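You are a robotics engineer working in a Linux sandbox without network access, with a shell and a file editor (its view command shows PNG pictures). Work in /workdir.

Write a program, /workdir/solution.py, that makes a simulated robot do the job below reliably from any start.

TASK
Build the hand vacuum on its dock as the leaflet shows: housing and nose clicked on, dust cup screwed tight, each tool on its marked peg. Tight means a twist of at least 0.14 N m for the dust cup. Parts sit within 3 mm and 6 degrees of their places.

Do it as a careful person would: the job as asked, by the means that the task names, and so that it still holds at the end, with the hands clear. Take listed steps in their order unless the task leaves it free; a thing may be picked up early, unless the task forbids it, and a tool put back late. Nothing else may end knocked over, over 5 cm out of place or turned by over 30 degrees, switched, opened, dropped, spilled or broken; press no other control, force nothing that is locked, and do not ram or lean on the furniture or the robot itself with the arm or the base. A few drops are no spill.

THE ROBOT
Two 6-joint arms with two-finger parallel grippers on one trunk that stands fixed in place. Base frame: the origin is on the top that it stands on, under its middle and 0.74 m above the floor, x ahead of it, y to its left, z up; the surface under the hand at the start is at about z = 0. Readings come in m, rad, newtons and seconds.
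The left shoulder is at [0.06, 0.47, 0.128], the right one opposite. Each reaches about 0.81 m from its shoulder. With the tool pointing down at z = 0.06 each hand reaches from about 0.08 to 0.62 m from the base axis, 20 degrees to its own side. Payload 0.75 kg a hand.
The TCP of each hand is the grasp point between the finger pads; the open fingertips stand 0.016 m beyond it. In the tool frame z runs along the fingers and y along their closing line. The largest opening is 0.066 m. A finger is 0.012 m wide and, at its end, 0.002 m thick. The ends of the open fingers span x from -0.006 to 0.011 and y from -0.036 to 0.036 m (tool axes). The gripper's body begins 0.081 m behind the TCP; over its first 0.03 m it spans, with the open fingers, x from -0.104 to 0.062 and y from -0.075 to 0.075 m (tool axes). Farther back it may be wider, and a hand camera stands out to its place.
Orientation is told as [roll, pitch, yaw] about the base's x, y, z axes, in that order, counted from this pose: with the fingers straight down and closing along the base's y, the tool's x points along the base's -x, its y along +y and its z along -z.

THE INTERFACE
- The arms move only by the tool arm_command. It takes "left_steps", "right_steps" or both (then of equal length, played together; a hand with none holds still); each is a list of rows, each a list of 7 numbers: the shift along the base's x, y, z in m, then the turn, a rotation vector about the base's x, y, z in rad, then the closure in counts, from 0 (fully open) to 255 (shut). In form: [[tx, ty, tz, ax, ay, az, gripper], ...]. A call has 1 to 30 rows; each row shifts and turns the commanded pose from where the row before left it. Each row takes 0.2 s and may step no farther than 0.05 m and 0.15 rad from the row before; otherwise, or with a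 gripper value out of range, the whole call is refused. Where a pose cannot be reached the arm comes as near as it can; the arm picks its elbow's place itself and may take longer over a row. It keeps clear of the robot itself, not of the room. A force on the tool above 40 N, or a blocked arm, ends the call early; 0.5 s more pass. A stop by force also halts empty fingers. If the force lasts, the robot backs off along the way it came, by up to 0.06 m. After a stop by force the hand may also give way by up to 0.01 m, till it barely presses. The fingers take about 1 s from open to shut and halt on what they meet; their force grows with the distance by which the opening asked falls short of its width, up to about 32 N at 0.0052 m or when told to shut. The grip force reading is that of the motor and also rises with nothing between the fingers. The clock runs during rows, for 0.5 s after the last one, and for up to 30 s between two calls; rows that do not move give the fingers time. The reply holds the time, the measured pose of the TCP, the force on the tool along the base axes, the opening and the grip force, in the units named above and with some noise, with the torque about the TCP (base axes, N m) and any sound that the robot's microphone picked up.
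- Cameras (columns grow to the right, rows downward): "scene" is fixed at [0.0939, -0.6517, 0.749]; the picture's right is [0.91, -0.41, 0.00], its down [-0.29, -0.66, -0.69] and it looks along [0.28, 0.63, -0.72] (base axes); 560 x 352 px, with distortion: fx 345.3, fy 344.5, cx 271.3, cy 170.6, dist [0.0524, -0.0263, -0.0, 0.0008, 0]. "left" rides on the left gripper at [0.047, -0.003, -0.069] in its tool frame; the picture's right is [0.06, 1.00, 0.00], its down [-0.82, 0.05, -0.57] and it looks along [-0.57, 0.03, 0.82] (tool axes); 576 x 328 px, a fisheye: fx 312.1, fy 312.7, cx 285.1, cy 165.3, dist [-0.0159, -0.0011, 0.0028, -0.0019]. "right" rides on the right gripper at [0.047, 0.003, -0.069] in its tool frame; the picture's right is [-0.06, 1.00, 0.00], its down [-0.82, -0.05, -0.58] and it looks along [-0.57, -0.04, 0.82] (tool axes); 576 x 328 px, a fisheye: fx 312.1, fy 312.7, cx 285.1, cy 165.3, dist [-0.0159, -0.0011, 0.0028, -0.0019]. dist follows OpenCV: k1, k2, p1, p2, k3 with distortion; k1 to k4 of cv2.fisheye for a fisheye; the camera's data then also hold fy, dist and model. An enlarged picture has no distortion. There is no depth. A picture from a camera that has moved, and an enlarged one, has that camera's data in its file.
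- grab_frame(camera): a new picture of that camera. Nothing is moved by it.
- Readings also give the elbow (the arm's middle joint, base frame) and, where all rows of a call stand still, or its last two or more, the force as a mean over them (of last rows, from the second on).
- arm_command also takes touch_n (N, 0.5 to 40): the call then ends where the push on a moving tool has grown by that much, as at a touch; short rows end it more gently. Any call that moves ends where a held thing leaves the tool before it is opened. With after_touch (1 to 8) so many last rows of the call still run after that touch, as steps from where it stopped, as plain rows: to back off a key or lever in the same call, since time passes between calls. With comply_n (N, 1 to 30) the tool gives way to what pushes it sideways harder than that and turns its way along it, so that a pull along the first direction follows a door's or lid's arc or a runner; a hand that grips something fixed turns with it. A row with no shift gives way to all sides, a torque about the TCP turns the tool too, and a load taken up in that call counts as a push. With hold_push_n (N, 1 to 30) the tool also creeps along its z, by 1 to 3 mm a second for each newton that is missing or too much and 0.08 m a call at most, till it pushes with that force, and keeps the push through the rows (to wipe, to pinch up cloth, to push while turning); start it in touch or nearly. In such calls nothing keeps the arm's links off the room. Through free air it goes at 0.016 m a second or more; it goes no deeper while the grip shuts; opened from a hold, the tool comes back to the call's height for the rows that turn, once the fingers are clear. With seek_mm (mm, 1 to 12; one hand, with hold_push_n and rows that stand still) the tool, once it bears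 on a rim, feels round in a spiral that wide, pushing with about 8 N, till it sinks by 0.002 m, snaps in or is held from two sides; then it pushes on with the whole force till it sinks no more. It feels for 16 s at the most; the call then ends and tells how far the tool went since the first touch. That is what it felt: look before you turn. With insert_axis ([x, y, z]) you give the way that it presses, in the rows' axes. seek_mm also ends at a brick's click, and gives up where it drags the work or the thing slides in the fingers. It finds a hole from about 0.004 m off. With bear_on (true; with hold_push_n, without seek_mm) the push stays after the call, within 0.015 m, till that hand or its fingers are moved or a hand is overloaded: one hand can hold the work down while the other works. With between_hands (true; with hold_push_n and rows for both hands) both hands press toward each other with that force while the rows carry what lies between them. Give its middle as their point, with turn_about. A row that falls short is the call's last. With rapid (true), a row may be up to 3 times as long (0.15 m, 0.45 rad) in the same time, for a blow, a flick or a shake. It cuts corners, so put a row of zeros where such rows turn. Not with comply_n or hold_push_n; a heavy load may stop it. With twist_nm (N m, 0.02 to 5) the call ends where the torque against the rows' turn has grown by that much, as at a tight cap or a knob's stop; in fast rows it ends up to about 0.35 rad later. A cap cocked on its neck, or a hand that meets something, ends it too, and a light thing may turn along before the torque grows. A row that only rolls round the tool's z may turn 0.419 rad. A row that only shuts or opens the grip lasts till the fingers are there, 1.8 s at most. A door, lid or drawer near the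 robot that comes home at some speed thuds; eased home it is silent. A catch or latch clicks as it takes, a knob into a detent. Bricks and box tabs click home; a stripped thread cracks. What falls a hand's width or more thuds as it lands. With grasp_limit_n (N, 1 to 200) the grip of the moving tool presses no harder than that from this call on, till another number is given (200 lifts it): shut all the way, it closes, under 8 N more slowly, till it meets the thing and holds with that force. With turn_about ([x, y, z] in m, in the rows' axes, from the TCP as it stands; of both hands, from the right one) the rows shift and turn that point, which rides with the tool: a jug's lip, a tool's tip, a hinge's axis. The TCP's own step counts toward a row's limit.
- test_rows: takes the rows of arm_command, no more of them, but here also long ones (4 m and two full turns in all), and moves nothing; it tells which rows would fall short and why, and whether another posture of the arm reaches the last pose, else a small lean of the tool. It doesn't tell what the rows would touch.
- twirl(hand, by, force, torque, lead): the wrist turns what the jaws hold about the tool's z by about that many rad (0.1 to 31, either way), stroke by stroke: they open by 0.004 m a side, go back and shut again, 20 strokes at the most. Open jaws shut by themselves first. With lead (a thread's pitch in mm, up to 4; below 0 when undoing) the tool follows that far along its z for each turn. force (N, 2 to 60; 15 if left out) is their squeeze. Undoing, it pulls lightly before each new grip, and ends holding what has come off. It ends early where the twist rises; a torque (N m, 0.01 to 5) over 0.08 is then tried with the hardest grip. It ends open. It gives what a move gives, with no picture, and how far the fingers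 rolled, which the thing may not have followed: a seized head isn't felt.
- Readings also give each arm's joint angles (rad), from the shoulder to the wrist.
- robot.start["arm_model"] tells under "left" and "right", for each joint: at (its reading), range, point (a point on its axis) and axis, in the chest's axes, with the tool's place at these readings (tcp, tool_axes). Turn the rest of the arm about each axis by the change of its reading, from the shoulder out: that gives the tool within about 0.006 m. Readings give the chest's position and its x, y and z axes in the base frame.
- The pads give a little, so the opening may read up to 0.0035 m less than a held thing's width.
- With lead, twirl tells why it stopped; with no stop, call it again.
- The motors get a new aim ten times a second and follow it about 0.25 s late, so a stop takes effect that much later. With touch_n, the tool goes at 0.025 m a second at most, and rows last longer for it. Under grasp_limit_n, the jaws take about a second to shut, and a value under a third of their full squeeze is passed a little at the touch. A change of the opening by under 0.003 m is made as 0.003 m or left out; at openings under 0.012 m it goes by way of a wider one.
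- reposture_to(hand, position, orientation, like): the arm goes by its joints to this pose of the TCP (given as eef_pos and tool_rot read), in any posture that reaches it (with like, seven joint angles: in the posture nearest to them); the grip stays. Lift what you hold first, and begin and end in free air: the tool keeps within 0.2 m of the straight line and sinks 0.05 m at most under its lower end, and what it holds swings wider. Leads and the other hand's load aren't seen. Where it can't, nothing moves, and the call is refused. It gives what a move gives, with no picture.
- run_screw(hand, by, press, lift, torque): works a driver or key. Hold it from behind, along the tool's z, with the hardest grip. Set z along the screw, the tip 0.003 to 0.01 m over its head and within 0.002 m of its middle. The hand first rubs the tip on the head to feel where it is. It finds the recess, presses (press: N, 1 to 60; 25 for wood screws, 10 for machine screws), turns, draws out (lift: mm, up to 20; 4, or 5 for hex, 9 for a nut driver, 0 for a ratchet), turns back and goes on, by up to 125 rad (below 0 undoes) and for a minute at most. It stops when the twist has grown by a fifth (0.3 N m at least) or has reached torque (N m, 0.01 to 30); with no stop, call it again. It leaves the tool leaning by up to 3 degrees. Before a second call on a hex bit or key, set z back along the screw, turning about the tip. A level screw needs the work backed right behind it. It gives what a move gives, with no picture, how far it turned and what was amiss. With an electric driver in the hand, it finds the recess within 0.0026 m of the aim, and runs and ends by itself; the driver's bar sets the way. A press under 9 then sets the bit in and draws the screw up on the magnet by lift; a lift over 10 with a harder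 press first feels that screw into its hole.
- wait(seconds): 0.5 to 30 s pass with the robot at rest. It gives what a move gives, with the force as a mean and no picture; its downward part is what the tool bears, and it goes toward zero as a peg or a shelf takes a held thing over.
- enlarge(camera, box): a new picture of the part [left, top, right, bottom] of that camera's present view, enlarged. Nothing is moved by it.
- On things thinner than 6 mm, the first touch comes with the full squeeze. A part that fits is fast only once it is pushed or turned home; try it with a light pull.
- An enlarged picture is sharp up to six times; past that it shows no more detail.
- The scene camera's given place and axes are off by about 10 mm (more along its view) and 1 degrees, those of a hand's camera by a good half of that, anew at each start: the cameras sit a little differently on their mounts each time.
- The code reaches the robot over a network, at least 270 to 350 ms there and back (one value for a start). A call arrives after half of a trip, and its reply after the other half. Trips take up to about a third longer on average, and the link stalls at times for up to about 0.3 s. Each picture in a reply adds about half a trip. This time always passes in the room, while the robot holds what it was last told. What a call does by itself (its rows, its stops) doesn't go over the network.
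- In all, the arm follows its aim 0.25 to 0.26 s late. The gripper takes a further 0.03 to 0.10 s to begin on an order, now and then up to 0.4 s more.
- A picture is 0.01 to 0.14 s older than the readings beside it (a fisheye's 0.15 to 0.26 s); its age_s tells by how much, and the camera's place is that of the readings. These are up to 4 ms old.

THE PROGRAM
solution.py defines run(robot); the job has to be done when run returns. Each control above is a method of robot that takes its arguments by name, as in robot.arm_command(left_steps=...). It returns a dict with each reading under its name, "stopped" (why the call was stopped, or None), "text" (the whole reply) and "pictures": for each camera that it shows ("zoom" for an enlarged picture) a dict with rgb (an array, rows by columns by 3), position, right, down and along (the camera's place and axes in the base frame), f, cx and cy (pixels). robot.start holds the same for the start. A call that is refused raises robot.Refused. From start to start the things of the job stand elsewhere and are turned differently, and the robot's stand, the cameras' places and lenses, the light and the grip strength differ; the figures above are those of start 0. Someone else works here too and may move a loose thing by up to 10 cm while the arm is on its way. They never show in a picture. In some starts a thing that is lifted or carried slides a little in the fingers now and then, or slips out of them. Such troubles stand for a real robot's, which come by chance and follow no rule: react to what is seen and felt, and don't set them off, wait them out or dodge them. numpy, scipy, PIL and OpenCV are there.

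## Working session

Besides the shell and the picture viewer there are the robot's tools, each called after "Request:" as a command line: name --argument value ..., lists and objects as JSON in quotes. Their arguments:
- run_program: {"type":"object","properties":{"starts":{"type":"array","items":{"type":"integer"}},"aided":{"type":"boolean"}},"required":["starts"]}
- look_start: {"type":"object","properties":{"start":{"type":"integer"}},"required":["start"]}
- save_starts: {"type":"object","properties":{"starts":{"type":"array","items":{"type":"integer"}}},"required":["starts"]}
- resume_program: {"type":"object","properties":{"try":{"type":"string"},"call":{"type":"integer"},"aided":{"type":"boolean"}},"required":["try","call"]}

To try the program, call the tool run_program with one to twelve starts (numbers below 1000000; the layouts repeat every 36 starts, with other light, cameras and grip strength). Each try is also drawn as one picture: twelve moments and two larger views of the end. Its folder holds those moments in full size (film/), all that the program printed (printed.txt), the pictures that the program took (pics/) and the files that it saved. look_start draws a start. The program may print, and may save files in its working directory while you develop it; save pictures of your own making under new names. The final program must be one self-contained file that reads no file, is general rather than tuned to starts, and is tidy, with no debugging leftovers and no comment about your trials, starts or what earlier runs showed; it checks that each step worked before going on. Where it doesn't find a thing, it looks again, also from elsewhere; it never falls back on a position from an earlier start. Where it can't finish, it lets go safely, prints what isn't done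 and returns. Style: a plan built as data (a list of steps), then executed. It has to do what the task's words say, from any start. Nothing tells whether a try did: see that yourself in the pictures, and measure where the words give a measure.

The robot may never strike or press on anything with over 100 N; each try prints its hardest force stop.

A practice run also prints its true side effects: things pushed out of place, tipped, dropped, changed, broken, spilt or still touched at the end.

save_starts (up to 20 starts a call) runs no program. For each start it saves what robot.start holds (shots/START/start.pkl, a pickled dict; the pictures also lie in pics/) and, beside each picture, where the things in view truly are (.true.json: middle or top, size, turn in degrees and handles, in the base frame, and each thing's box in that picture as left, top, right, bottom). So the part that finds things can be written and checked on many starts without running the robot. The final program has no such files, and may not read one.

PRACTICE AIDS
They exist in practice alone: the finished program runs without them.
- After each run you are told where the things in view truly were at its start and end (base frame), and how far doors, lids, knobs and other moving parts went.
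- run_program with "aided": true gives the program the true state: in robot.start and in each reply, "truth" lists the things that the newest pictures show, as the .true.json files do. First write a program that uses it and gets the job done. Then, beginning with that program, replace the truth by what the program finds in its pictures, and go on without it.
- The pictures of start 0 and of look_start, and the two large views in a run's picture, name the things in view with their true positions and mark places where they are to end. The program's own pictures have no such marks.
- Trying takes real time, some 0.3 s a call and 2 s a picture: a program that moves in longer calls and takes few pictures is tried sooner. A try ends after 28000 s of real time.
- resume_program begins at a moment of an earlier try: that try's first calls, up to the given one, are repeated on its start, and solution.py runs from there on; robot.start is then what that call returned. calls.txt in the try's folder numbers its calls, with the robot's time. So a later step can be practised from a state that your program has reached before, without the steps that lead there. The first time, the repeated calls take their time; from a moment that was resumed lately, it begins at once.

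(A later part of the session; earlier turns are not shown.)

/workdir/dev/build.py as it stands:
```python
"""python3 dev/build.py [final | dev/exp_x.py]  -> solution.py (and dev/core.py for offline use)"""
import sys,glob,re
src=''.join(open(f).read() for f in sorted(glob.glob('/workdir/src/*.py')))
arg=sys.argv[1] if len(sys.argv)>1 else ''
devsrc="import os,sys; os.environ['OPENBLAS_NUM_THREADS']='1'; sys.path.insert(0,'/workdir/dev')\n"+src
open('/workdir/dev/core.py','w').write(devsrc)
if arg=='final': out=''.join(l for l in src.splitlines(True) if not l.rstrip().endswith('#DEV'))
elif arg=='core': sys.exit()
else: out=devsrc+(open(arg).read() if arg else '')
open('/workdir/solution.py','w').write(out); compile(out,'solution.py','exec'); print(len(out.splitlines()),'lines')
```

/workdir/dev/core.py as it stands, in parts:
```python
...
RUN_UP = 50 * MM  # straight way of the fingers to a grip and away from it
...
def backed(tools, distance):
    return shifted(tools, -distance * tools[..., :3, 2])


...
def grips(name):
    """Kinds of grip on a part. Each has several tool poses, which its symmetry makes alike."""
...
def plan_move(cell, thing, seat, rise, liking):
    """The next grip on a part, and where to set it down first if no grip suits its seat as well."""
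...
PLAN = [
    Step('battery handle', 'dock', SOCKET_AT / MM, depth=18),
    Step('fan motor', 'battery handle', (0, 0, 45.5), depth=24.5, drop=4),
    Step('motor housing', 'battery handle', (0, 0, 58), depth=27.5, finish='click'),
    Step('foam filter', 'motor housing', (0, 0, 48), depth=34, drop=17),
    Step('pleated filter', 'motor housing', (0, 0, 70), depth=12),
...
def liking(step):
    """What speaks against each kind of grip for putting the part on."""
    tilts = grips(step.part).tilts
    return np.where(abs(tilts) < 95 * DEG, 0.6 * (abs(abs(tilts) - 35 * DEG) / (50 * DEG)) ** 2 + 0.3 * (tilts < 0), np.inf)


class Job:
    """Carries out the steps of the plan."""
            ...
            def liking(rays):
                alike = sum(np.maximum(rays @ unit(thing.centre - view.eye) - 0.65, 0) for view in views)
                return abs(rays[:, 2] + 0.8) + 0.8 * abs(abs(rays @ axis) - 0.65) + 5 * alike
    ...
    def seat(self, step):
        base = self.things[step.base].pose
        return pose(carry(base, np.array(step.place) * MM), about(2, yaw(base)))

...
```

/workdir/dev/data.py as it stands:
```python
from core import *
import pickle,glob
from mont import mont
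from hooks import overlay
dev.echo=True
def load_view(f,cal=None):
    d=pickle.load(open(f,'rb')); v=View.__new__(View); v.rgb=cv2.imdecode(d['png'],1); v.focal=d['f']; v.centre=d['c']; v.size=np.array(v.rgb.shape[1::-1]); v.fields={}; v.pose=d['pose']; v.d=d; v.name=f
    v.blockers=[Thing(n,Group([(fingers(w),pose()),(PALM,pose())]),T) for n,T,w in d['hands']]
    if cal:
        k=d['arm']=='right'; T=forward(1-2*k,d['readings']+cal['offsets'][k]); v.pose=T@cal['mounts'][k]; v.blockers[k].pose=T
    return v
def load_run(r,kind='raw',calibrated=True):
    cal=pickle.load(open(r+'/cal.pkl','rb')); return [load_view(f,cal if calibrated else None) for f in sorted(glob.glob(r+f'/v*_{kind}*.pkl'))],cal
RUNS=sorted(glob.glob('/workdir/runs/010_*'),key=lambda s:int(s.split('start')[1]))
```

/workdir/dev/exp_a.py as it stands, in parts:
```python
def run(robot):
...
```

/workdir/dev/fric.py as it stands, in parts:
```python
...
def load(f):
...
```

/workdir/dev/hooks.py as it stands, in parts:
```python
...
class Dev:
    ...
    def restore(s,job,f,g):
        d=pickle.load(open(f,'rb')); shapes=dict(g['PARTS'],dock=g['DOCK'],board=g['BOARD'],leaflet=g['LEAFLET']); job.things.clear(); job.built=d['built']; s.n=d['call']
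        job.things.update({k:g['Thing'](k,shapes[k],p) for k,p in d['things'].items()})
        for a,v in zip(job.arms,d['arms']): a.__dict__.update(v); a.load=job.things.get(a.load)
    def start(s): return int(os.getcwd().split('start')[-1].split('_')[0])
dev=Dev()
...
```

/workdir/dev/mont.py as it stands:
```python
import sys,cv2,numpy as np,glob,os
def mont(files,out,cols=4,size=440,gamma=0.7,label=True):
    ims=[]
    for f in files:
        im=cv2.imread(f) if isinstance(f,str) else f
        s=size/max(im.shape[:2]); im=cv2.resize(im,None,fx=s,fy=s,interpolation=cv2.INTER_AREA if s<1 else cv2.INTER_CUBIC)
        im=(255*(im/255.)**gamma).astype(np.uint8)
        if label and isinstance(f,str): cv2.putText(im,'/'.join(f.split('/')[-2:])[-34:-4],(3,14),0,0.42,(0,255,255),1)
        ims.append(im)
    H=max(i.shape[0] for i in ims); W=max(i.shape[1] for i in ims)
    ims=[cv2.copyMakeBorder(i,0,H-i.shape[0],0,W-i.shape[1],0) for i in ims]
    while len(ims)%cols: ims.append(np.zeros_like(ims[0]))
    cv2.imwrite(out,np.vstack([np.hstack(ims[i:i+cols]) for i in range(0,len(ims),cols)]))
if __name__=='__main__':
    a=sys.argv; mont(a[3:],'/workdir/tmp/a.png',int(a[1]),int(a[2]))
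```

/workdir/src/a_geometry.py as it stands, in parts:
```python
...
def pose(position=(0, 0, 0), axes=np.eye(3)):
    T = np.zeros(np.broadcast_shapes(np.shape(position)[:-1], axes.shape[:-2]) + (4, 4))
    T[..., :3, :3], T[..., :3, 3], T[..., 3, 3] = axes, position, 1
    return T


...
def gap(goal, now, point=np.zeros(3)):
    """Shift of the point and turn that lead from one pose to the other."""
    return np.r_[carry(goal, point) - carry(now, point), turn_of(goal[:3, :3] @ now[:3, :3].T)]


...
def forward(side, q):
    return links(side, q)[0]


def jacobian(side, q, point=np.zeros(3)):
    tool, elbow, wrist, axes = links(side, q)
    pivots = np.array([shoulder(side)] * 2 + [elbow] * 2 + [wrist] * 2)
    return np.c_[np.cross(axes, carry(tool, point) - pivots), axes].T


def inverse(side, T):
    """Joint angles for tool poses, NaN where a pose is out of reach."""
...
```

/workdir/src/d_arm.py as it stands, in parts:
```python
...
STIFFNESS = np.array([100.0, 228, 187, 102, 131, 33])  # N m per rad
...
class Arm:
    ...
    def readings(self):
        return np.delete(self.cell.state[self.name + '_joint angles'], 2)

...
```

View /workdir/runs/011_start4/film/11_360s.png

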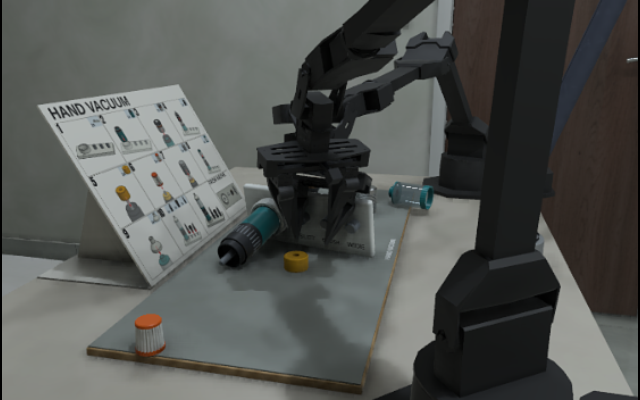

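```bash
cd /workdir && grep " spot " runs/011_start13/log.txt | cut -c17-260; for s in 18 1; do echo == $s; grep -v "kept\| spot \|^.\{16\}dock \(left\|right\)\|calib\|settle\|^  \+File\|^    " runs/011_start$s/log.txt | cut -c1-200 | tail -32; done; python3 dev/mont.py 4 440 runs/011_start13/v0*raw.jpg
```

```text
  spot [0.195 0.135] [('battery', 62, 0.74, 0), ('battery', 59, 0.73, 1), ('battery', 49, 0.73, 178), ('battery', 48, 0.73, 180), ('dust', 22, 0.32, 1), ('dust', 22, 0.31, 4), ('battery', 21, 0.25, 107), ('battery', 20, 0.25, 102)]
  spot [ 0.315 -0.315] [('dusting', 19, 0.52, 0), ('fan', 4, 0.12, 87), ('fan', 4, 0.1, 87), ('dusting', 0, 0.02, 180), ('wide', 0, 0.02, 180), ('mesh', -1, -0.05, 0), ('mesh', -2, -0.05, 180), ('fan', -2, -0.08, 180)]
  spot [0.36 0.29] [('motor', 48, 0.62, 90), ('motor', 48, 0.61, 90), ('motor', 38, 0.48, 90), ('motor', 37, 0.48, 90), ('motor', 27, 0.35, 90), ('motor', 26, 0.34, 90), ('motor', 23, 0.29, 0), ('motor', 17, 0.26, 180)]
  spot [0.335 0.265] [('motor', 44, 0.57, 90), ('motor', 43, 0.55, 90), ('motor', 32, 0.41, 90), ('motor', 30, 0.38, 90), ('motor', 24, 0.31, 90), ('motor', 24, 0.31, 90), ('motor', 19, 0.25, 0), ('motor', 14, 0.23, 180)]
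  spot [0.395 0.065] [('foam', 35, 0.95, 180), ('foam', 34, 0.95, 0), ('foam', 19, 0.54, 90), ('foam', 19, 0.55, 90), ('foam', 19, 0.55, 90), ('foam', 19, 0.53, 90), ('foam', 19, 0.53, 90), ('foam', 19, 0.53, 90)]
  spot [ 0.195 -0.065] [('mesh', 23, 0.62, 11), ('mesh', 21, 0.58, 5), ('mesh', 17, 0.37, 90), ('mesh', 17, 0.37, 90), ('mesh', 17, 0.37, 92), ('mesh', 17, 0.39, 103), ('mesh', 17, 0.39, 103), ('fan', 14, 0.43, 175)]
  spot [ 0.275 -0.4  ] [('dust', 52, 0.74, 87), ('dust', 51, 0.77, 90), ('dust', 50, 0.71, 86), ('dust', 29, 0.46, 87), ('dust', 28, 0.46, 86), ('dust', 25, 0.41, 92), ('fan', 0, 0.01, 96), ('fan', 0, -0.01, 102)]
  spot [ 0.205 -0.36 ] [('dust', 51, 0.77, 90), ('dust', 51, 0.72, 87), ('dust', 34, 0.51, 98), ('dust', 29, 0.46, 87), ('dust', 27, 0.4, 71), ('dust', 26, 0.39, 72), ('mesh', 2, 0.07, 89), ('mesh', 2, 0.07, 16)]
  spot [0.48  0.255] [('pleated', 21, 0.78, 5), ('pleated', 21, 0.76, 4), ('pleated', 16, 0.48, 166), ('pleated', 16, 0.47, 169), ('fan', 10, 0.28, 173), ('fan', 10, 0.27, 172), ('pleated', 7, 0.21, 108), ('pleated', 5, 0.16, 111)]
  spot [ 0.42  -0.315] [('wide', 35, 0.82, 0), ('wide', 34, 0.81, 0), ('slot', 20, 0.56, 0), ('slot', 20, 0.56, 0), ('slot', 19, 0.51, 0), ('slot', 12, 0.27, 94), ('slot', 10, 0.21, 94), ('dusting', 9, 0.21, 180)]
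  spot [ 0.355 -0.415] [('nose', 31, 0.6, 0), ('nose', 31, 0.6, 2), ('nose', 21, 0.43, 138), ('nose', 21, 0.43, 137), ('nose', 20, 0.41, 168), ('nose', 20, 0.4, 139), ('nose', 20, 0.4, 140), ('nose', 19, 0.38, 149)]
  spot [ 0.475 -0.045] [('slot', 34, 0.79, 2), ('slot', 33, 0.77, 2), ('slot', 31, 0.72, 2), ('slot', 23, 0.51, 176), ('slot', 23, 0.51, 176), ('wide', 18, 0.41, 20), ('wide', 16, 0.32, 23), ('wide', 14, 0.32, 5)]
  spot [0.465 0.65 ] [('motor', 37, 0.48, 90), ('motor', 37, 0.48, 90), ('motor', 35, 0.51, 90), ('motor', 33, 0.43, 90), ('motor', 32, 0.4, 90), ('motor', 32, 0.4, 90), ('motor', 31, 0.4, 90), ('motor', 31, 0.4, 90)]
  spot [ 0.175 -0.415] []
  spot [0.18 0.36] [('pleated', 1, 0.05, 84), ('fan', 0, 0.01, 164), ('mesh', 0, 0.01, 3), ('fan', 0, -0.02, 107), ('pleated', -1, -0.06, 87), ('pleated', -1, -0.07, 89), ('fan', -3, -0.1, 80), ('fan', -3, -0.1, 95)]
  spot [ 0.685 -0.41 ] [('fan', 8, 0.2, 87), ('fan', 7, 0.19, 87), ('fan', 7, 0.18, 87), ('fan', 6, 0.19, 87), ('fan', 6, 0.18, 87), ('fan', 6, 0.18, 87), ('pleated', 5, 0.23, 93), ('pleated', 5, 0.2, 93)]
  spot [ 0.19  -0.025] []
  spot [ 0.33 -0.33] [('fan', -2, -0.08, 180)]
  spot [0.465 0.65 ] [('fan', 7, 0.17, 0), ('fan', 6, 0.16, 87), ('fan', 6, 0.16, 87), ('fan', 5, 0.14, 87), ('fan', 5, 0.13, 87), ('fan', 4, 0.11, 87), ('fan', 3, 0.11, 87), ('fan', 3, 0.12, 87)]
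  spot [ 0.175 -0.415] [('fan', 5, 0.16, 163), ('fan', 0, 0.02, 83), ('fan', 0, -0.02, 97), ('fan', -1, -0.03, 65)]
  spot [0.18 0.36] [('fan', 0, 0.01, 164), ('fan', 0, -0.02, 107), ('fan', 0, -0.02, 107), ('fan', 0, -0.03, 106), ('fan', -3, -0.1, 80), ('fan', -3, -0.09, 93), ('fan', -3, -0.1, 95), ('fan', -5, -0.14, 103)]
  spot [ 0.685 -0.41 ] [('fan', 8, 0.2, 87), ('fan', 7, 0.19, 87), ('fan', 7, 0.18, 87), ('fan', 6, 0.19, 87), ('fan', 6, 0.18, 87), ('fan', 6, 0.18, 87), ('fan', 0, 0.02, 180), ('fan', -1, -0.05, 87)]
== 18
   6     8    1 fingers left [0.78 0.78 0.78]
   9    12    1 fingers right [0.75 0.75 0.75]
  22    31    2 dock guesses [112.1  48.4  47. ]
  54   102    9 board [ 0.332 -0.028  0.   ] 0.27180968487875995 144.75311
  54   102    9 leaflet [ 0.606 -0.026  0.   ] 0.0 140.19905
  54   102   40 survey check ['fan motor off 7 mm 12 deg', 'mesh shroud off 12 mm 19 deg']
  54   102   40 ===== battery handle
  54   102   40 checkpoint battery_handle call 54
  58   141   42 look battery handle [(63, 0.7, 0), (59, 0.66, 1), (47, 0.63, 180), (45, 0.6, 178), (22, 0.29, 89), (19, 0.24, 89), (19, 0.25, 90), (19, 0.24, 94)]
  58   141   42   fit [[0.45 0.47]] [0.2024 0.3037 0.0479] 0.2
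  58   141   42 plan 0.02 left direct
  61   150   43 take battery handle left tilt 30 score 0.45 share 0.25 [ 1.1  0.3 -0.1 -0.4 -0.2 -0. ]
  63   155   43   !! arm_command stopped in row 6 (left hand): the force on the tool passed its limit at 51 N (the readings are from after the stop); the commanded pose is now the measured one [] ['st
  63   155   43 Traceback (most recent call last):
<run_path>.Trouble: the left arm was stopped: stopped in row 6 (left hand): the force on the tool passed its limit at 51 N (the readings are from after the stop); the commanded pose is now the measure

== 1
  79   176   40   in hand [0.55 0.55] moved [ 0. -0. -0.  0.  0. -0.] width 0.049
  79   176   41   compare [0.55 0.51] [[0.56, 0.48], [0.6, 0.51]] base moved [-0.6 -0.4 -0.4] lean 0.1
  79   176   41    error [ 0.4  2.  22.2  0.3  0.  -0.1] entry at 18
  83   181   41   in hand [0.54 0.54] moved [ 0.  0. -0.  0.  0. -0.] width 0.049
  83   181   42   compare [0.54 0.51] [[0.54, 0.45], [0.6, 0.51]] base moved [-0.9  0.3  0.1] lean 0.0
  83   181   42    error [ 0.6 -0.6 19.2 -0.1 -0.3  0.2] entry at 18
  88   187   43   in hand [0.54 0.54] moved [-0.  0. -0.  0.  0. -0.] width 0.049
  88   187   43   compare [0.55 0.51] [[0.54, 0.47], [0.59, 0.51]] base moved [ 0.2 -0.4 -0.1] lean 0.1
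  88   187   43    error [-0.3  0.  21.6 -0.1 -0.2  0.5] entry at 18
  93   194   44   in hand [0.55 0.55] moved [-0.  0. -0.  0. -0. -0.] width 0.049
  93   194   44   compare [0.53 0.52] [[0.55, 0.48], [0.6, 0.51]] base moved [ 0.6  0.3 -0.3] lean 0.0
  93   194   45    error [ 0.3  0.5 20.5  0.3 -0.5  0.2] entry at 18
  94   198   45     sink 20.5 gain 0.2 off [ -0.8  -2.1 -20.3  -0.5   0.5   0. ] [-0.7  -1.   -2.3  -0.04  0.03  0.01]
  95   199   45     press 4.0 off [  0.5   0.1 -14.1   0.5  -0.1  -0. ] [-1.35 -1.7  -1.74  0.08 -0.03 -0.01]
  96   200   45   short 14.1
  98   200   45   in hand [0.55 0.55] moved [ 0.  0. -0.  0.  0. -0.] width 0.049
  98   200   46   compare [0.39 0.54] [[0.54, 0.4], [0.6, 0.54]] base moved [ 0.1 -0.4 -0.1] lean 0.1
  98   200   46    error [ 1.   1.2 15.1 -0.1  0.1 69.7]
 101   206   46   inspect [0.53 0.15] [-1.8  2.2 -6.3  9.7 -3.9 70. ]
 101   206   46 ===== fan motor
 101   206   46 checkpoint fan_motor call 101
 105   214   47 look fan motor [(30, 0.77, 0), (8, 0.24, 180), (4, 0.12, 87), (4, 0.11, 87), (4, 0.1, 87), (3, 0.09, 87), (2, 0.06, 87), (1, 0.02, 87)]
 105   214   47   fit [[0.57 0.53]] [0.2339 0.2111 0.0319] 0.2
 105   214   47 plan 0.12 left direct
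 108   221   48 take fan motor left tilt 30 score 0.49 share 0.72 [ 1.  -0.3  0.2 -0.2 -0.2 -0. ]
 113   229   48   shut 0.0395 for 0.041 31.1
 115   231   48   in hand [0.51 0.51] moved [ 0.7 -0.4 -1.8  0.3  0.  -0.2] width 0.0395
 115   231   48   over 0.25
 116   235   48   !! arm_command stopped in row 10 (left hand): the force on the tool passed its limit at 40 N (the readings are from after the stop) (hand on the other arm); the commanded pose is now
 116   235   48 Traceback (most recent call last):
<run_path>.Trouble: the left arm was stopped: stopped in row 10 (left hand): the force on the tool passed its limit at 40 N (the readings are from after the stop) (hand on the other arm); the commande
```

View /workdir/tmp/a.png

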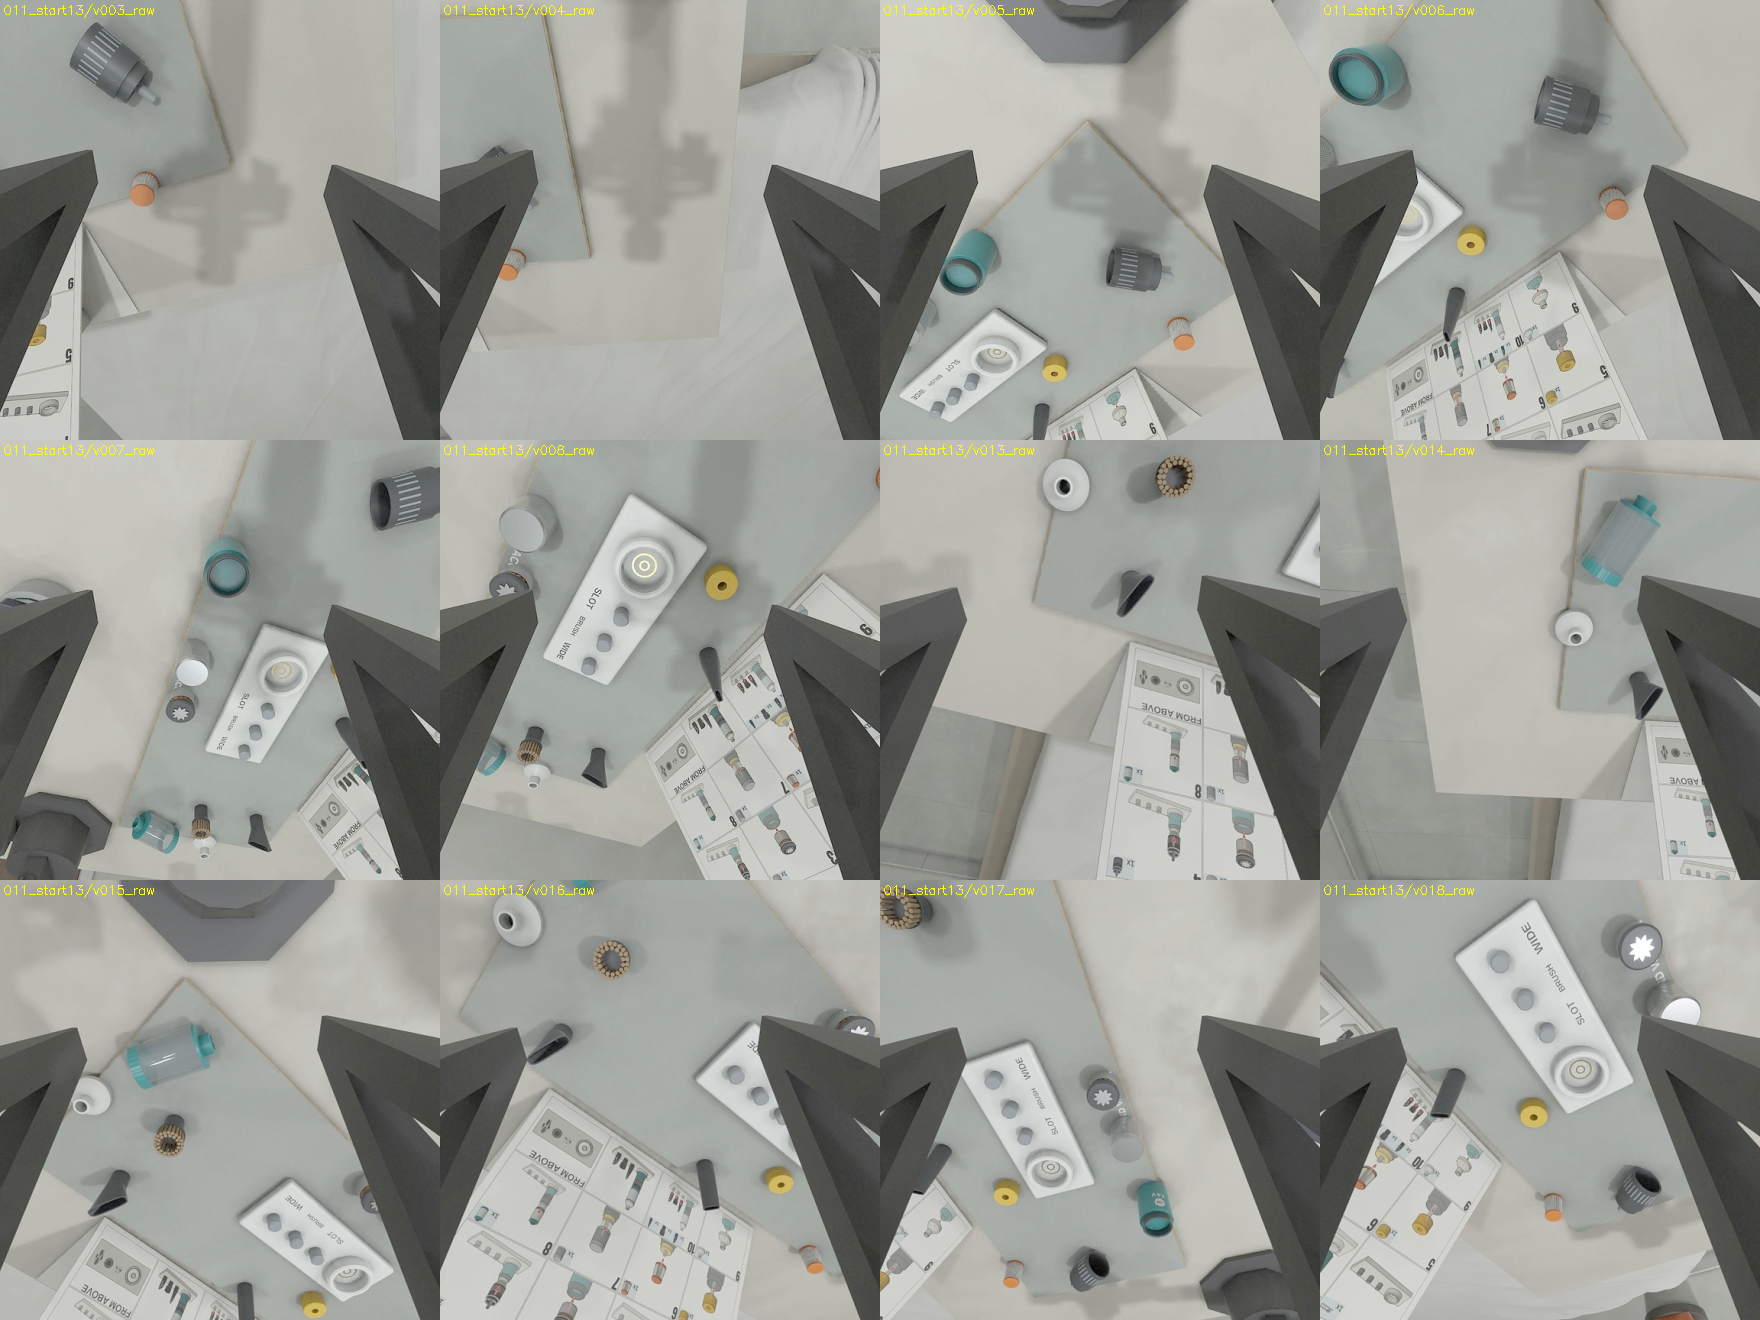

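```bash
cd /workdir && python3 dev/mont.py 4 440 runs/011_start18/v0*look*.jpg runs/011_start18/v0*take*.jpg runs/011_start18/film/11*.png; cat runs/011_start18/calls.txt | tail -8; python3 - <<'E'
import json,glob
for f in glob.glob('/workdir/shots/18/pics/*scene.true.json'):
    d=json.load(open(f)); d=d if isinstance(d,list) else d.get('things',d)
    for t in d: print(t['name'],t['centre'],t.get('tilt'))
E
```

```text
56 137.0 s enlarge
57 140.6 s arm_command
58 140.9 s enlarge
59 148.7 s arm_command
60 150.2 s arm_command
61 150.6 s enlarge
62 153.1 s arm_command
63 155.0 s arm_command
charging dock [0.309, -0.085, 0.029] 0
battery handle [0.205, 0.301, 0.047] 0
fan motor [0.179, 0.085, 0.032] 0
foam filter [0.427, 0.062, 0.023] 0
pleated filter [0.454, 0.234, 0.03] 0
mesh shroud [0.204, 0.015, 0.038] 0
slot nozzle [0.448, -0.07, 0.055] 0
dusting brush [0.479, -0.307, 0.038] 0
wide nozzle [0.423, -0.306, 0.041] 0
motor housing [0.328, 0.338, 0.037] 90
dust cup [0.251, -0.346, 0.037] 90
nose cone [0.309, -0.27, 0.03] 0
hand vacuum board [0.335, -0.03, 0.006] 0
hand vacuum leaflet [0.605, -0.03, 0.133] 0
```

View /workdir/tmp/a.png

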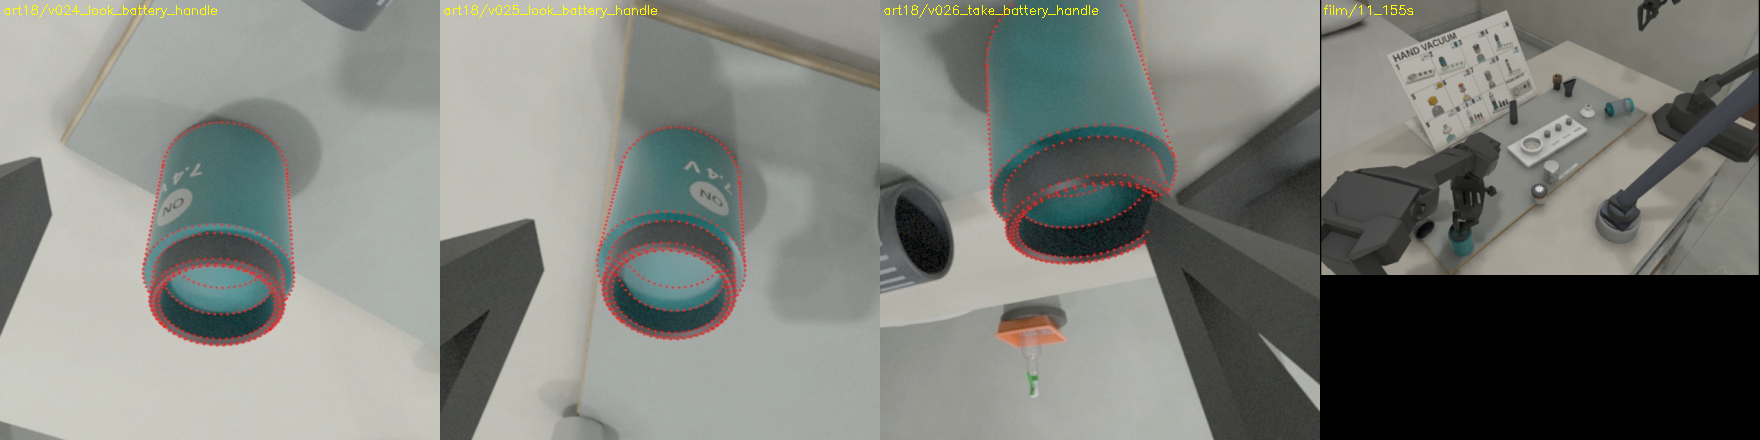

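```bash
cd /workdir && cat > dev/fake.py <<'E'
from data import *
class FakeRobot:
    class Refused(Exception): pass
    def __init__(s,start): s.start=pickle.load(open(f'/workdir/shots/{start%36}/start.pkl','rb'))
def job_at(run,part):
    job=Job(FakeRobot(int(run.split('start')[1]))); dev.restore(job,f'/workdir/runs/{run}/cp_{part}.pkl',globals()); return job
def put(arm,readings): arm.cell.state[arm.name+'_joint angles']=np.insert(readings,2,0)
E
python3 dev/build.py core; cat > tmp/r.py <<'E'
import sys; sys.path.insert(0,'/workdir/dev')
from fake import *
job=job_at('011_start18','battery_handle'); L,R=job.arms
for n in ('v024_look_battery_handle','v025_look_battery_handle','v026_take_battery_handle'):
    d=pickle.load(open(f'runs/011_start18/{n}.pkl','rb'))
    print(n,d['arm'],d['readings'],[(h[0],h[1][:3,3],h[1][:3,2],h[1][:3,1]) for h in d['hands']][:1])
th=job.things['battery handle']; th.pose=d['things']['battery handle']; step=PLAN[0]
m=plan_move(job.cell,th,job.seat(step),0.038,liking(step)); T=th.pose@grips(th.name).poses[m.kind,m.alike]
print(backed(T,RUN_UP),inverse(1,backed(T,RUN_UP))-L.offsets, inverse(1,T)-L.offsets)
E
python3 tmp/r.py; python3 -c "
import pickle; d=pickle.load(open('/workdir/shots/18/start.pkl','rb')); print([j['range'] for j in d['arm_model']['left']['joints']] if 'joints' in d['arm_model']['left'] else d['arm_model']['left'])"
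```

```text
v024_look_battery_handle left [ 0.386 -0.269  2.171  0.234  1.314 -2.215] [('left', array([0.2721, 0.3428, 0.1408]), array([-0.1468, -0.1232, -0.9815]), array([ 0.5719, -0.8202,  0.0174]))]
v025_look_battery_handle left [ 0.51  -0.689  2.457  0.18   1.208 -0.878] [('left', array([0.204 , 0.3598, 0.144 ]), array([ 0.071 , -0.1743, -0.9821]), array([0.972 , 0.2332, 0.0289]))]
v026_take_battery_handle left [ 1.115 -0.028  2.147 -0.257  1.403  2.34 ] [('left', array([0.2159, 0.2826, 0.0985]), array([ 0.1226,  0.4583, -0.8803]), array([-0.9114,  0.4032,  0.0829]))]
[[-0.2209 -0.9659  0.1351  0.1969]
 [-0.8387  0.2588  0.4792  0.2812]
 [-0.4979 -0.0074 -0.8672  0.1042]
 [ 0.      0.      0.      1.    ]] [ 1.1866 -0.0436  2.1534 -0.2472  1.4497  2.5776] [ 1.1343 -0.01    2.2903 -0.2802  1.2744  2.5912]
{'at': [0.71454, 0.15691, 0.0, 1.37497, 0.00017, 1.63171, 0.7093], 'range': [[-3.05433, 3.05433], [-1.81514, 1.22173], [0.0, 0.0], [0.03491, 3.10669], [-3.05433, 3.05433], [-1.8326, 2.19911], [-3.05433, 3.05433]], 'point': [[0.06, 0.47, -0.048], [0.06, 0.47, 0.0], [0.06, 0.47, 0.0], [0.1398, 0.4007, 0.2871], [0.2908, 0.2698, 0.2949], [0.3663, 0.2043, 0.2988], [0.3645, 0.2058, 0.1941]], 'axis': [[0.0, 0.0, -1.0], [0.6553, 0.7554, 0.0], [0.0, 0.0, 0.0], [0.6553, 0.7554, 0.0], [-0.7548, 0.6548, -0.0391], [0.6553, 0.7554, -0.0001], [0.0166, -0.0143, 0.9998]], 'slides': [False, False, False, False, False, False, False], 'tcp': [0.363, 0.2072, 0.0991], 'tool_axes': [[-0.9999, 0.0043, 0.0159], [0.0046, 0.9999, 0.0142], [-0.0158, 0.0143, -0.9998]]}
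```

```bash
cd /workdir && cat > solution.py <<'E'
import numpy as np
def run(robot):
    def show(tag,r):
        print(tag,np.round(r['left_eef_pos'],4),np.round(r.get('left_mean force',r['left_contact_force']),1),r['stopped'],[k for k in r if not k.startswith(('left','right')) and k not in('t','stopped','text','pictures','truth')],
              [l for l in r['text'].split('\n') if not l.startswith(('left','right','t:','chest'))])
    Z=[0,0,0,0,0,0,255]
    for k in range(12):
        r=robot.arm_command(left_steps=[[0,0,-0.0015,0,0,0,255],Z,Z]); show(k,r)
    print(r['text'])
    for k in range(8):
        r=robot.arm_command(left_steps=[[0,0,0.005,0,0,0,255],Z,Z]); show('up',r)
    r=robot.grab_frame(camera='right'); print([(t['name'],t['centre']) for t in r['truth'][:6]])
    r=robot.test_rows(right_steps=[[0,0,0.1,0,0,0,0],[0,0,0,0,0,2.5,0],[0,0.1,0,0,0,0,0],[0,0.9,0,0,0,0,0]]); print(r)
E
```

```text
(no output)
```

Request:
resume_program --try "011_start4" --call 179 --aided true

```text
start 4: the program ran to its end; ended at 344 s after 22 calls; force stops 0; side effects: vac sleeve is still touched; picture: runs/012_start4/film.png
truly, at the start (base frame, m): charging dock middle [0.344, -0.036, 0.029], turned 177.0 degrees; battery handle middle [0.211, 0.111, 0.047], turned 17.0 degrees; fan motor middle [0.258, 0.373, 0.032], turned 52.0 degrees; foam filter middle [0.321, 0.137, 0.023], turned 9.0 degrees; pleated filter middle [0.42, 0.397, 0.03], turned -105.0 degrees; mesh shroud middle [0.262, -0.185, 0.038], turned 75.0 degrees; slot nozzle middle [0.423, -0.139, 0.055], turned -14.0 degrees; dusting brush middle [0.389, -0.233, 0.038], turned 36.0 degrees; wide nozzle middle [0.475, -0.334, 0.041], turned -147.0 degrees; motor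 housing middle [0.447, 0.33, 0.037], turned 123.0 degrees; dust cup middle [0.177, -0.249, 0.037], turned 162.0 degrees; nose cone middle [0.299, -0.333, 0.03], turned 13.0 degrees; hand vacuum board middle [0.335, 0.02, 0.006], turned -90.0 degrees; hand vacuum leaflet middle [0.61, 0.027, 0.133], turned -89.0 degrees
truly, at the end (base frame, m): charging dock middle [0.344, -0.036, 0.029], turned 177.0 degrees; battery handle middle [0.408, -0.038, 0.064], turned 53.0 degrees; fan motor middle [0.407, -0.037, 0.107], turned 128.0 degrees; foam filter middle [0.321, 0.137, 0.023], turned 9.0 degrees; pleated filter middle [0.42, 0.397, 0.03], turned -105.0 degrees; mesh shroud middle [0.262, -0.185, 0.038], turned 75.0 degrees; slot nozzle middle [0.423, -0.139, 0.055], turned -14.0 degrees; dusting brush middle [0.389, -0.233, 0.038], turned 36.0 degrees; wide nozzle middle [0.475, -0.334, 0.041], turned -147.0 degrees; motor housing middle [0.407, -0.039, 0.134], turned 116.0 degrees; dust cup middle [0.178, -0.244, 0.037], turned 77.0 degrees; nose cone middle [0.299, -0.333, 0.03], turned 13.0 degrees; hand vacuum board middle [0.335, 0.02, 0.006], turned -90.0 degrees; hand vacuum leaflet middle [0.61, 0.027, 0.133], turned -89.0 degrees
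d filter', [0.42, 0.397, 0.03]), ('mesh shroud', [0.262, -0.185, 0.038])]
{'stopped': None, 'text': 'right hand would fall short: row 2, 3, 4 (row 2: joint 5 at its end (1 is at the shoulder); short by 0.001 m and 1.012 rad; no clear posture reaches the last pose from here)', 'right hand would fall short': 'row 2, 3, 4 (row 2: joint 5 at its end (1 is at the shoulder); short by 0.001 m and 1.012 rad; no clear posture reaches the last pose from here)', 'truth': [{'name': 'charging dock', 'centre': [0.344, -0.036, 0.029], 'size': [0.24, 0.1, 0.034], 'yaw': 177.0, 'tilt': 0, 'foot_top_z': [0.012, 0.046]}, {'name': 'battery handle', 'centre': [0.408, -0.038, 0.064], 'size': [0.05, 0.05, 0.07], 'yaw': 53.0, 'tilt': 3, 'foot_top_z': [0.028, 0.101]}, {'name': 'fan motor', 'centre': [0.407, -0.037, 0.107], 'size': [0.041, 0.041, 0.04], 'yaw': 128.0, 'tilt': 3, 'foot_top_z': [0.086, 0.128]}, {'name': 'foam filter', 'centre': [0.321, 0.137, 0.023], 'size': [0.037, 0.037, 0.022], 'yaw': 9.0, 'tilt': 0, 'foot_top_z': [0.012, 0.034]}, {'name': 'pleated filter', 'centre': [0.42, 0.397, 0.03], 'size': [0.033, 0.033, 0.036], 'yaw': -105.0, 'tilt': 0, 'foot_top_z': [0.012, 0.048]}, {'name': 'mesh shroud', 'centre': [0.262, -0.185, 0.038], 'size': [0.043, 0.043, 0.052], 'yaw': 75.0, 'tilt': 0, 'foot_top_z': [0.012, 0.064]}, {'name': 'slot nozzle', 'centre': [0.423, -0.139, 0.055], 'size': [0.026, 0.026, 0.085], 'yaw': -14.0, 'tilt': 0, 'foot_top_z': [0.012, 0.097]}, {'name': 'dusting brush', 'centre': [0.389, -0.233, 0.038], 'size': [0.034, 0.034, 0.052], 'yaw': 36.0, 'tilt': 0, 'foot_top_z': [0.012, 0.064]}, {'name': 'wide nozzle', 'centre': [0.475, -0.334, 0.041], 'size': [0.026, 0.056, 0.058], 'yaw': -147.0, 'tilt': 0, 'foot_top_z': [0.012, 0.07]}, {'name': 'motor housing', 'centre': [0.407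, -0.039, 0.133], 'size': [0.05, 0.05, 0.082], 'yaw': 116.0, 'tilt': 3, 'foot_top_z': [0.091, 0.176]}, {'name': 'dust cup', 'centre': [0.178, -0.244, 0.037], 'size': [0.05, 0.05, 0.087], 'yaw': 77.0, 'tilt': 89, 'foot_top_z': [0.007, 0.067]}, {'name': 'nose cone', 'centre': [0.299, -0.333, 0.03], 'size': [0.048, 0.048, 0.036], 'yaw': 13.0, 'tilt': 0, 'foot_top_z': [0.012, 0.048]}, {'name': 'hand vacuum board', 'centre': [0.335, 0.02, 0.006], 'size': [0.78, 0.32, 0.012], 'yaw': -90.0, 'tilt': 0, 'foot_top_z': [0.0, 0.012]}, {'name': 'hand vacuum leaflet', 'centre': [0.61, 0.027, 0.133], 'size': [0.42, 0.193, 0.265], 'yaw': -89.0, 'tilt': 0, 'foot_top_z': [0.0, 0.265]}], 'pictures': {}}
```

```bash
cd /workdir && cut -c1-330 runs/012_start4/printed.txt | head -48; ls runs/012_start4/pics | tail -3
```

```text
0 [ 0.4059 -0.0428  0.1245] [-0.1  0.5  2.8] None ['chest position', 'chest axes'] []
1 [ 0.4059 -0.0428  0.1243] [-0.3  0.8  3.6] None ['chest position', 'chest axes'] []
2 [ 0.4059 -0.0434  0.1245] [-0.1  1.4  6.1] None ['chest position', 'chest axes'] []
3 [ 0.4058 -0.0439  0.1244] [-0.9  3.   9. ] None ['chest position', 'chest axes'] []
4 [ 0.4058 -0.0439  0.1244] [-1.   3.2  9. ] None ['chest position', 'chest axes'] []
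5 [ 0.4059 -0.0443  0.1243] [-1.6  3.4 10.3] None ['chest position', 'chest axes'] []
6 [ 0.4059 -0.0445  0.1244] [-2.   3.7  9.7] None ['chest position', 'chest axes'] []
7 [ 0.4063 -0.045   0.1244] [-2.3  4.  11.9] None ['chest position', 'chest axes'] []
8 [ 0.4063 -0.0451  0.1244] [-2.1  3.7 12.1] None ['chest position', 'chest axes'] []
9 [ 0.4063 -0.0454  0.1244] [-2.7  3.9 12.4] None ['chest position', 'chest axes'] []
10 [ 0.4063 -0.0455  0.1244] [-3.   4.4 12.5] None ['chest position', 'chest axes'] []
11 [ 0.4061 -0.0459  0.1245] [-2.8  4.5 14.2] None ['chest position', 'chest axes'] []
t: 332.4
left_eef_pos: [0.4061, -0.0459, 0.1245]
left_tool_rot: [0.057, -0.792, -1.51]
left_contact_force: [-3.0, 4.0, 14.3]
left_mean force: [-2.79, 4.46, 14.16]
left_moment: [0.09, 0.19, -0.01]
left_grip_width: 0.0488
left_grasp_force: 33.0
left_joint angles: [0.855, 0.559, 0.0, 1.304, 0.661, 0.684, -1.026]
left_elbow: [0.1979, 0.3121, 0.3508]
right_eef_pos: [0.3762, -0.1136, 0.1695]
right_tool_rot: [-0.063, -0.682, 1.257]
right_contact_force: [-0.6, 0.3, -0.1]
right_mean force: [-0.36, -0.48, -0.27]
right_moment: [0.02, -0.02, -0.01]
right_grip_width: 0.0659
right_grasp_force: 0.1
right_joint angles: [0.737, 0.054, 0.0, 1.857, 0.447, 0.641, -0.778]
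right_elbow: [0.1159, -0.4189, 0.4239]
left joints allow a turn about the tool's z of: [1.92, -4.014]
chest position: [-0.0001, 0.0001, 0.128]
chest axes: [[1.0, 0.0, 0.0002], [0.0, 1.0, 0.0], [-0.0002, 0.0, 1.0]]
up [ 0.4061 -0.0452  0.1239] [-2.2  3.4 11.3] None ['chest position', 'chest axes'] []
up [ 0.4058 -0.0445  0.124 ] [-1.3  2.8  8.5] None ['chest position', 'chest axes'] []
up [ 0.4056 -0.0435  0.1245] [-0.6  1.1  4.8] None ['chest position', 'chest axes'] []
up [ 0.4054 -0.0428  0.1243] [-0.3  0.2  3.1] None ['chest position', 'chest axes'] []
up [ 0.4047 -0.0423  0.1247] [-0.3 -0.2  0.7] None ['chest position', 'chest axes'] []
up [ 0.4043 -0.0417  0.1257] [-0.   0.2 -0.3] None ['chest position', 'chest axes'] []
up [ 0.4038 -0.0411  0.1274] [-0.7  0.3 -1.6] None ['chest position', 'chest axes'] []
up [ 0.4035 -0.0408  0.129 ] [-0.   0.4 -2. ] None ['chest position', 'chest axes'] []
[('charging dock', [0.344, -0.036, 0.029]), ('battery handle', [0.408, -0.038, 0.064]), ('fan motor', [0.407, -0.037, 0.107]), ('foam filter', [0.321, 0.137, 0.023]), ('pleated filter', [0.42, 0.397, 0.03]), ('mesh shroud', [0.262, -0.185, 0.038])]
{'stopped': None, 'text': 'right hand would fall short: row 2, 3, 4 (row 2: joint 5 at its end (1 is at the shoulder); short by 0.001 m and 1.012 rad; no clear posture reaches the last pose from here)', 'right hand would fall short': 'row 2, 3, 4 (row 2: joint 5 at its end (1 is at the shoulder); short by 0.001 m and 1.012 rad; 
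233_right.json
233_right.png
```

```bash
cd /workdir && cat > dev/exp_b.py <<'E'

def run(robot):
    def show(tag,r):
        print(tag,np.round(r['left_eef_pos'],4),np.round(r.get('left_mean force',r['left_contact_force']),1),r['stopped'],{k:r[k] for k in r if not k.startswith(('left','right','chest')) and k not in('t','stopped','text','pictures','truth')},
              [l for l in r['text'].split('\n') if not l.startswith(('left_','right_','t:','chest','left joints'))])
    def truth():
        r=robot.grab_frame(camera='right'); print([(t['name'][:3],t['centre'],t['tilt']) for t in r['truth'] if t['name'][:3] in('bat','mot','fan')])
    Z=[0,0,0,0,0,0,255]; q=np.delete(robot.start['left_joint angles'],2); truth()
    def push(f):
        d=gap(forward(1,q-f*jacobian(1,q)[2]/STIFFNESS),forward(1,q)); return d
    last=np.zeros(6)
    for f in (4,8,10,12,14,16,18,20,22,10,0):
        d=push(f); r=robot.arm_command(left_steps=[[*(d-last).tolist(),255],Z,Z]); last=d; show(f,r)
    truth()
    for k in range(5):
        r=robot.arm_command(left_steps=[[0,0,0.005,0,0,0,255],Z,Z]); show('up',r)
    truth()
E
python3 dev/build.py dev/exp_b.py
```

```text
1727 lines
```

Request:
resume_program --try "011_start4" --call 179 --aided true

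```text
start 4: the program ran to its end; ended at 339 s after 19 calls; force stops 0; side effects: vac sleeve is still touched; picture: runs/013_start4/film.png
truly, at the start (base frame, m): charging dock middle [0.344, -0.036, 0.029], turned 177.0 degrees; battery handle middle [0.211, 0.111, 0.047], turned 17.0 degrees; fan motor middle [0.258, 0.373, 0.032], turned 52.0 degrees; foam filter middle [0.321, 0.137, 0.023], turned 9.0 degrees; pleated filter middle [0.42, 0.397, 0.03], turned -105.0 degrees; mesh shroud middle [0.262, -0.185, 0.038], turned 75.0 degrees; slot nozzle middle [0.423, -0.139, 0.055], turned -14.0 degrees; dusting brush middle [0.389, -0.233, 0.038], turned 36.0 degrees; wide nozzle middle [0.475, -0.334, 0.041], turned -147.0 degrees; motor housing middle [0.447, 0.33, 0.037], turned 123.0 degrees; dust cup middle [0.177, -0.249, 0.037], turned 162.0 degrees; nose cone middle [0.299, -0.333, 0.03], turned 13.0 degrees; hand vacuum board middle [0.335, 0.02, 0.006], turned -90.0 degrees; hand vacuum leaflet middle [0.61, 0.027, 0.133], turned -89.0 degrees
truly, at the end (base frame, m): charging dock middle [0.344, -0.036, 0.029], turned 177.0 degrees; battery handle middle [0.408, -0.038, 0.071], turned 53.0 degrees; foam filter middle [0.321, 0.137, 0.023], turned 9.0 degrees; pleated filter middle [0.42, 0.397, 0.03], turned -105.0 degrees; mesh shroud middle [0.262, -0.185, 0.038], turned 75.0 degrees; slot nozzle middle [0.423, -0.139, 0.055], turned -14.0 degrees; dusting brush middle [0.389, -0.233, 0.038], turned 36.0 degrees; wide nozzle middle [0.475, -0.334, 0.041], turned -147.0 degrees; motor housing middle [0.408, -0.036, 0.135], turned 116.0 degrees; dust cup middle [0.178, -0.244, 0.037], turned 77.0 degrees;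 nose cone middle [0.299, -0.333, 0.03], turned 13.0 degrees; hand vacuum board middle [0.335, 0.02, 0.006], turned -90.0 degrees; hand vacuum leaflet middle [0.61, 0.027, 0.133], turned -89.0 degrees
[('bat', [0.409, -0.039, 0.063], 0), ('mot', [0.409, -0.04, 0.128], 1)]
4 [ 0.4058 -0.0432  0.1244] [0.8 0.3 8.1] None {} []
8 [ 0.4057 -0.0431  0.1242] [ 0.5  0.5 12.4] None {} []
10 [ 0.4056 -0.0431  0.1241] [ 1.  -0.6 13.9] None {} []
12 [ 0.4056 -0.0431  0.1241] [ 0.6 -0.1 17. ] None {} []
14 [ 0.4055 -0.0431  0.124 ] [ 1.1  0.4 17.4] None {} []
16 [ 0.4055 -0.0427  0.1229] [ 1.5 -0.7 20.4] None {'heard': 'snap'} ['heard: snap']
18 [ 0.4054 -0.0425  0.1224] [ 0.6 -0.4 21. ] None {} []
20 [ 0.4054 -0.0423  0.1208] [ 3.2 -2.9 22.2] None {} []
22 [ 0.4048 -0.0419  0.1164] [ 2.  -2.2 21.4] None {} []
10 [ 0.4047 -0.0415  0.1163] [ 1.4 -1.3 11.4] None {} []
0 [ 0.4039 -0.0413  0.1163] [-0.7  0.7  0.6] None {} []
[('bat', [0.408, -0.039, 0.063], 0), ('mot', [0.408, -0.039, 0.127], 0)]
up [ 0.404  -0.041   0.1163] [-0.  -0.2 -1.4] None {} []
up [ 0.4042 -0.0398  0.1168] [ 0.8  0.2 -3.6] None {} []
up [ 0.4044 -0.039   0.1188] [ 0.7  0.3 -4.5] None {} []
up [ 0.4047 -0.0393  0.1212] [ 1.   0.4 -4.3] None {} []
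up [ 0.4052 -0.0392  0.1239] [ 1.2 -0.2 -4.6] None {} []
[('bat', [0.408, -0.038, 0.071], 2), ('mot', [0.408, -0.036, 0.135], 2)]
```

```bash
cd /workdir && cut -c1-330 runs/013_start4/printed.txt | head -48
```

```text
[('bat', [0.409, -0.039, 0.063], 0), ('mot', [0.409, -0.04, 0.128], 1)]
4 [ 0.4058 -0.0432  0.1244] [0.8 0.3 8.1] None {} []
8 [ 0.4057 -0.0431  0.1242] [ 0.5  0.5 12.4] None {} []
10 [ 0.4056 -0.0431  0.1241] [ 1.  -0.6 13.9] None {} []
12 [ 0.4056 -0.0431  0.1241] [ 0.6 -0.1 17. ] None {} []
14 [ 0.4055 -0.0431  0.124 ] [ 1.1  0.4 17.4] None {} []
16 [ 0.4055 -0.0427  0.1229] [ 1.5 -0.7 20.4] None {'heard': 'snap'} ['heard: snap']
18 [ 0.4054 -0.0425  0.1224] [ 0.6 -0.4 21. ] None {} []
20 [ 0.4054 -0.0423  0.1208] [ 3.2 -2.9 22.2] None {} []
22 [ 0.4048 -0.0419  0.1164] [ 2.  -2.2 21.4] None {} []
10 [ 0.4047 -0.0415  0.1163] [ 1.4 -1.3 11.4] None {} []
0 [ 0.4039 -0.0413  0.1163] [-0.7  0.7  0.6] None {} []
[('bat', [0.408, -0.039, 0.063], 0), ('mot', [0.408, -0.039, 0.127], 0)]
up [ 0.404  -0.041   0.1163] [-0.  -0.2 -1.4] None {} []
up [ 0.4042 -0.0398  0.1168] [ 0.8  0.2 -3.6] None {} []
up [ 0.4044 -0.039   0.1188] [ 0.7  0.3 -4.5] None {} []
up [ 0.4047 -0.0393  0.1212] [ 1.   0.4 -4.3] None {} []
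up [ 0.4052 -0.0392  0.1239] [ 1.2 -0.2 -4.6] None {} []
[('bat', [0.408, -0.038, 0.071], 2), ('mot', [0.408, -0.036, 0.135], 2)]
```

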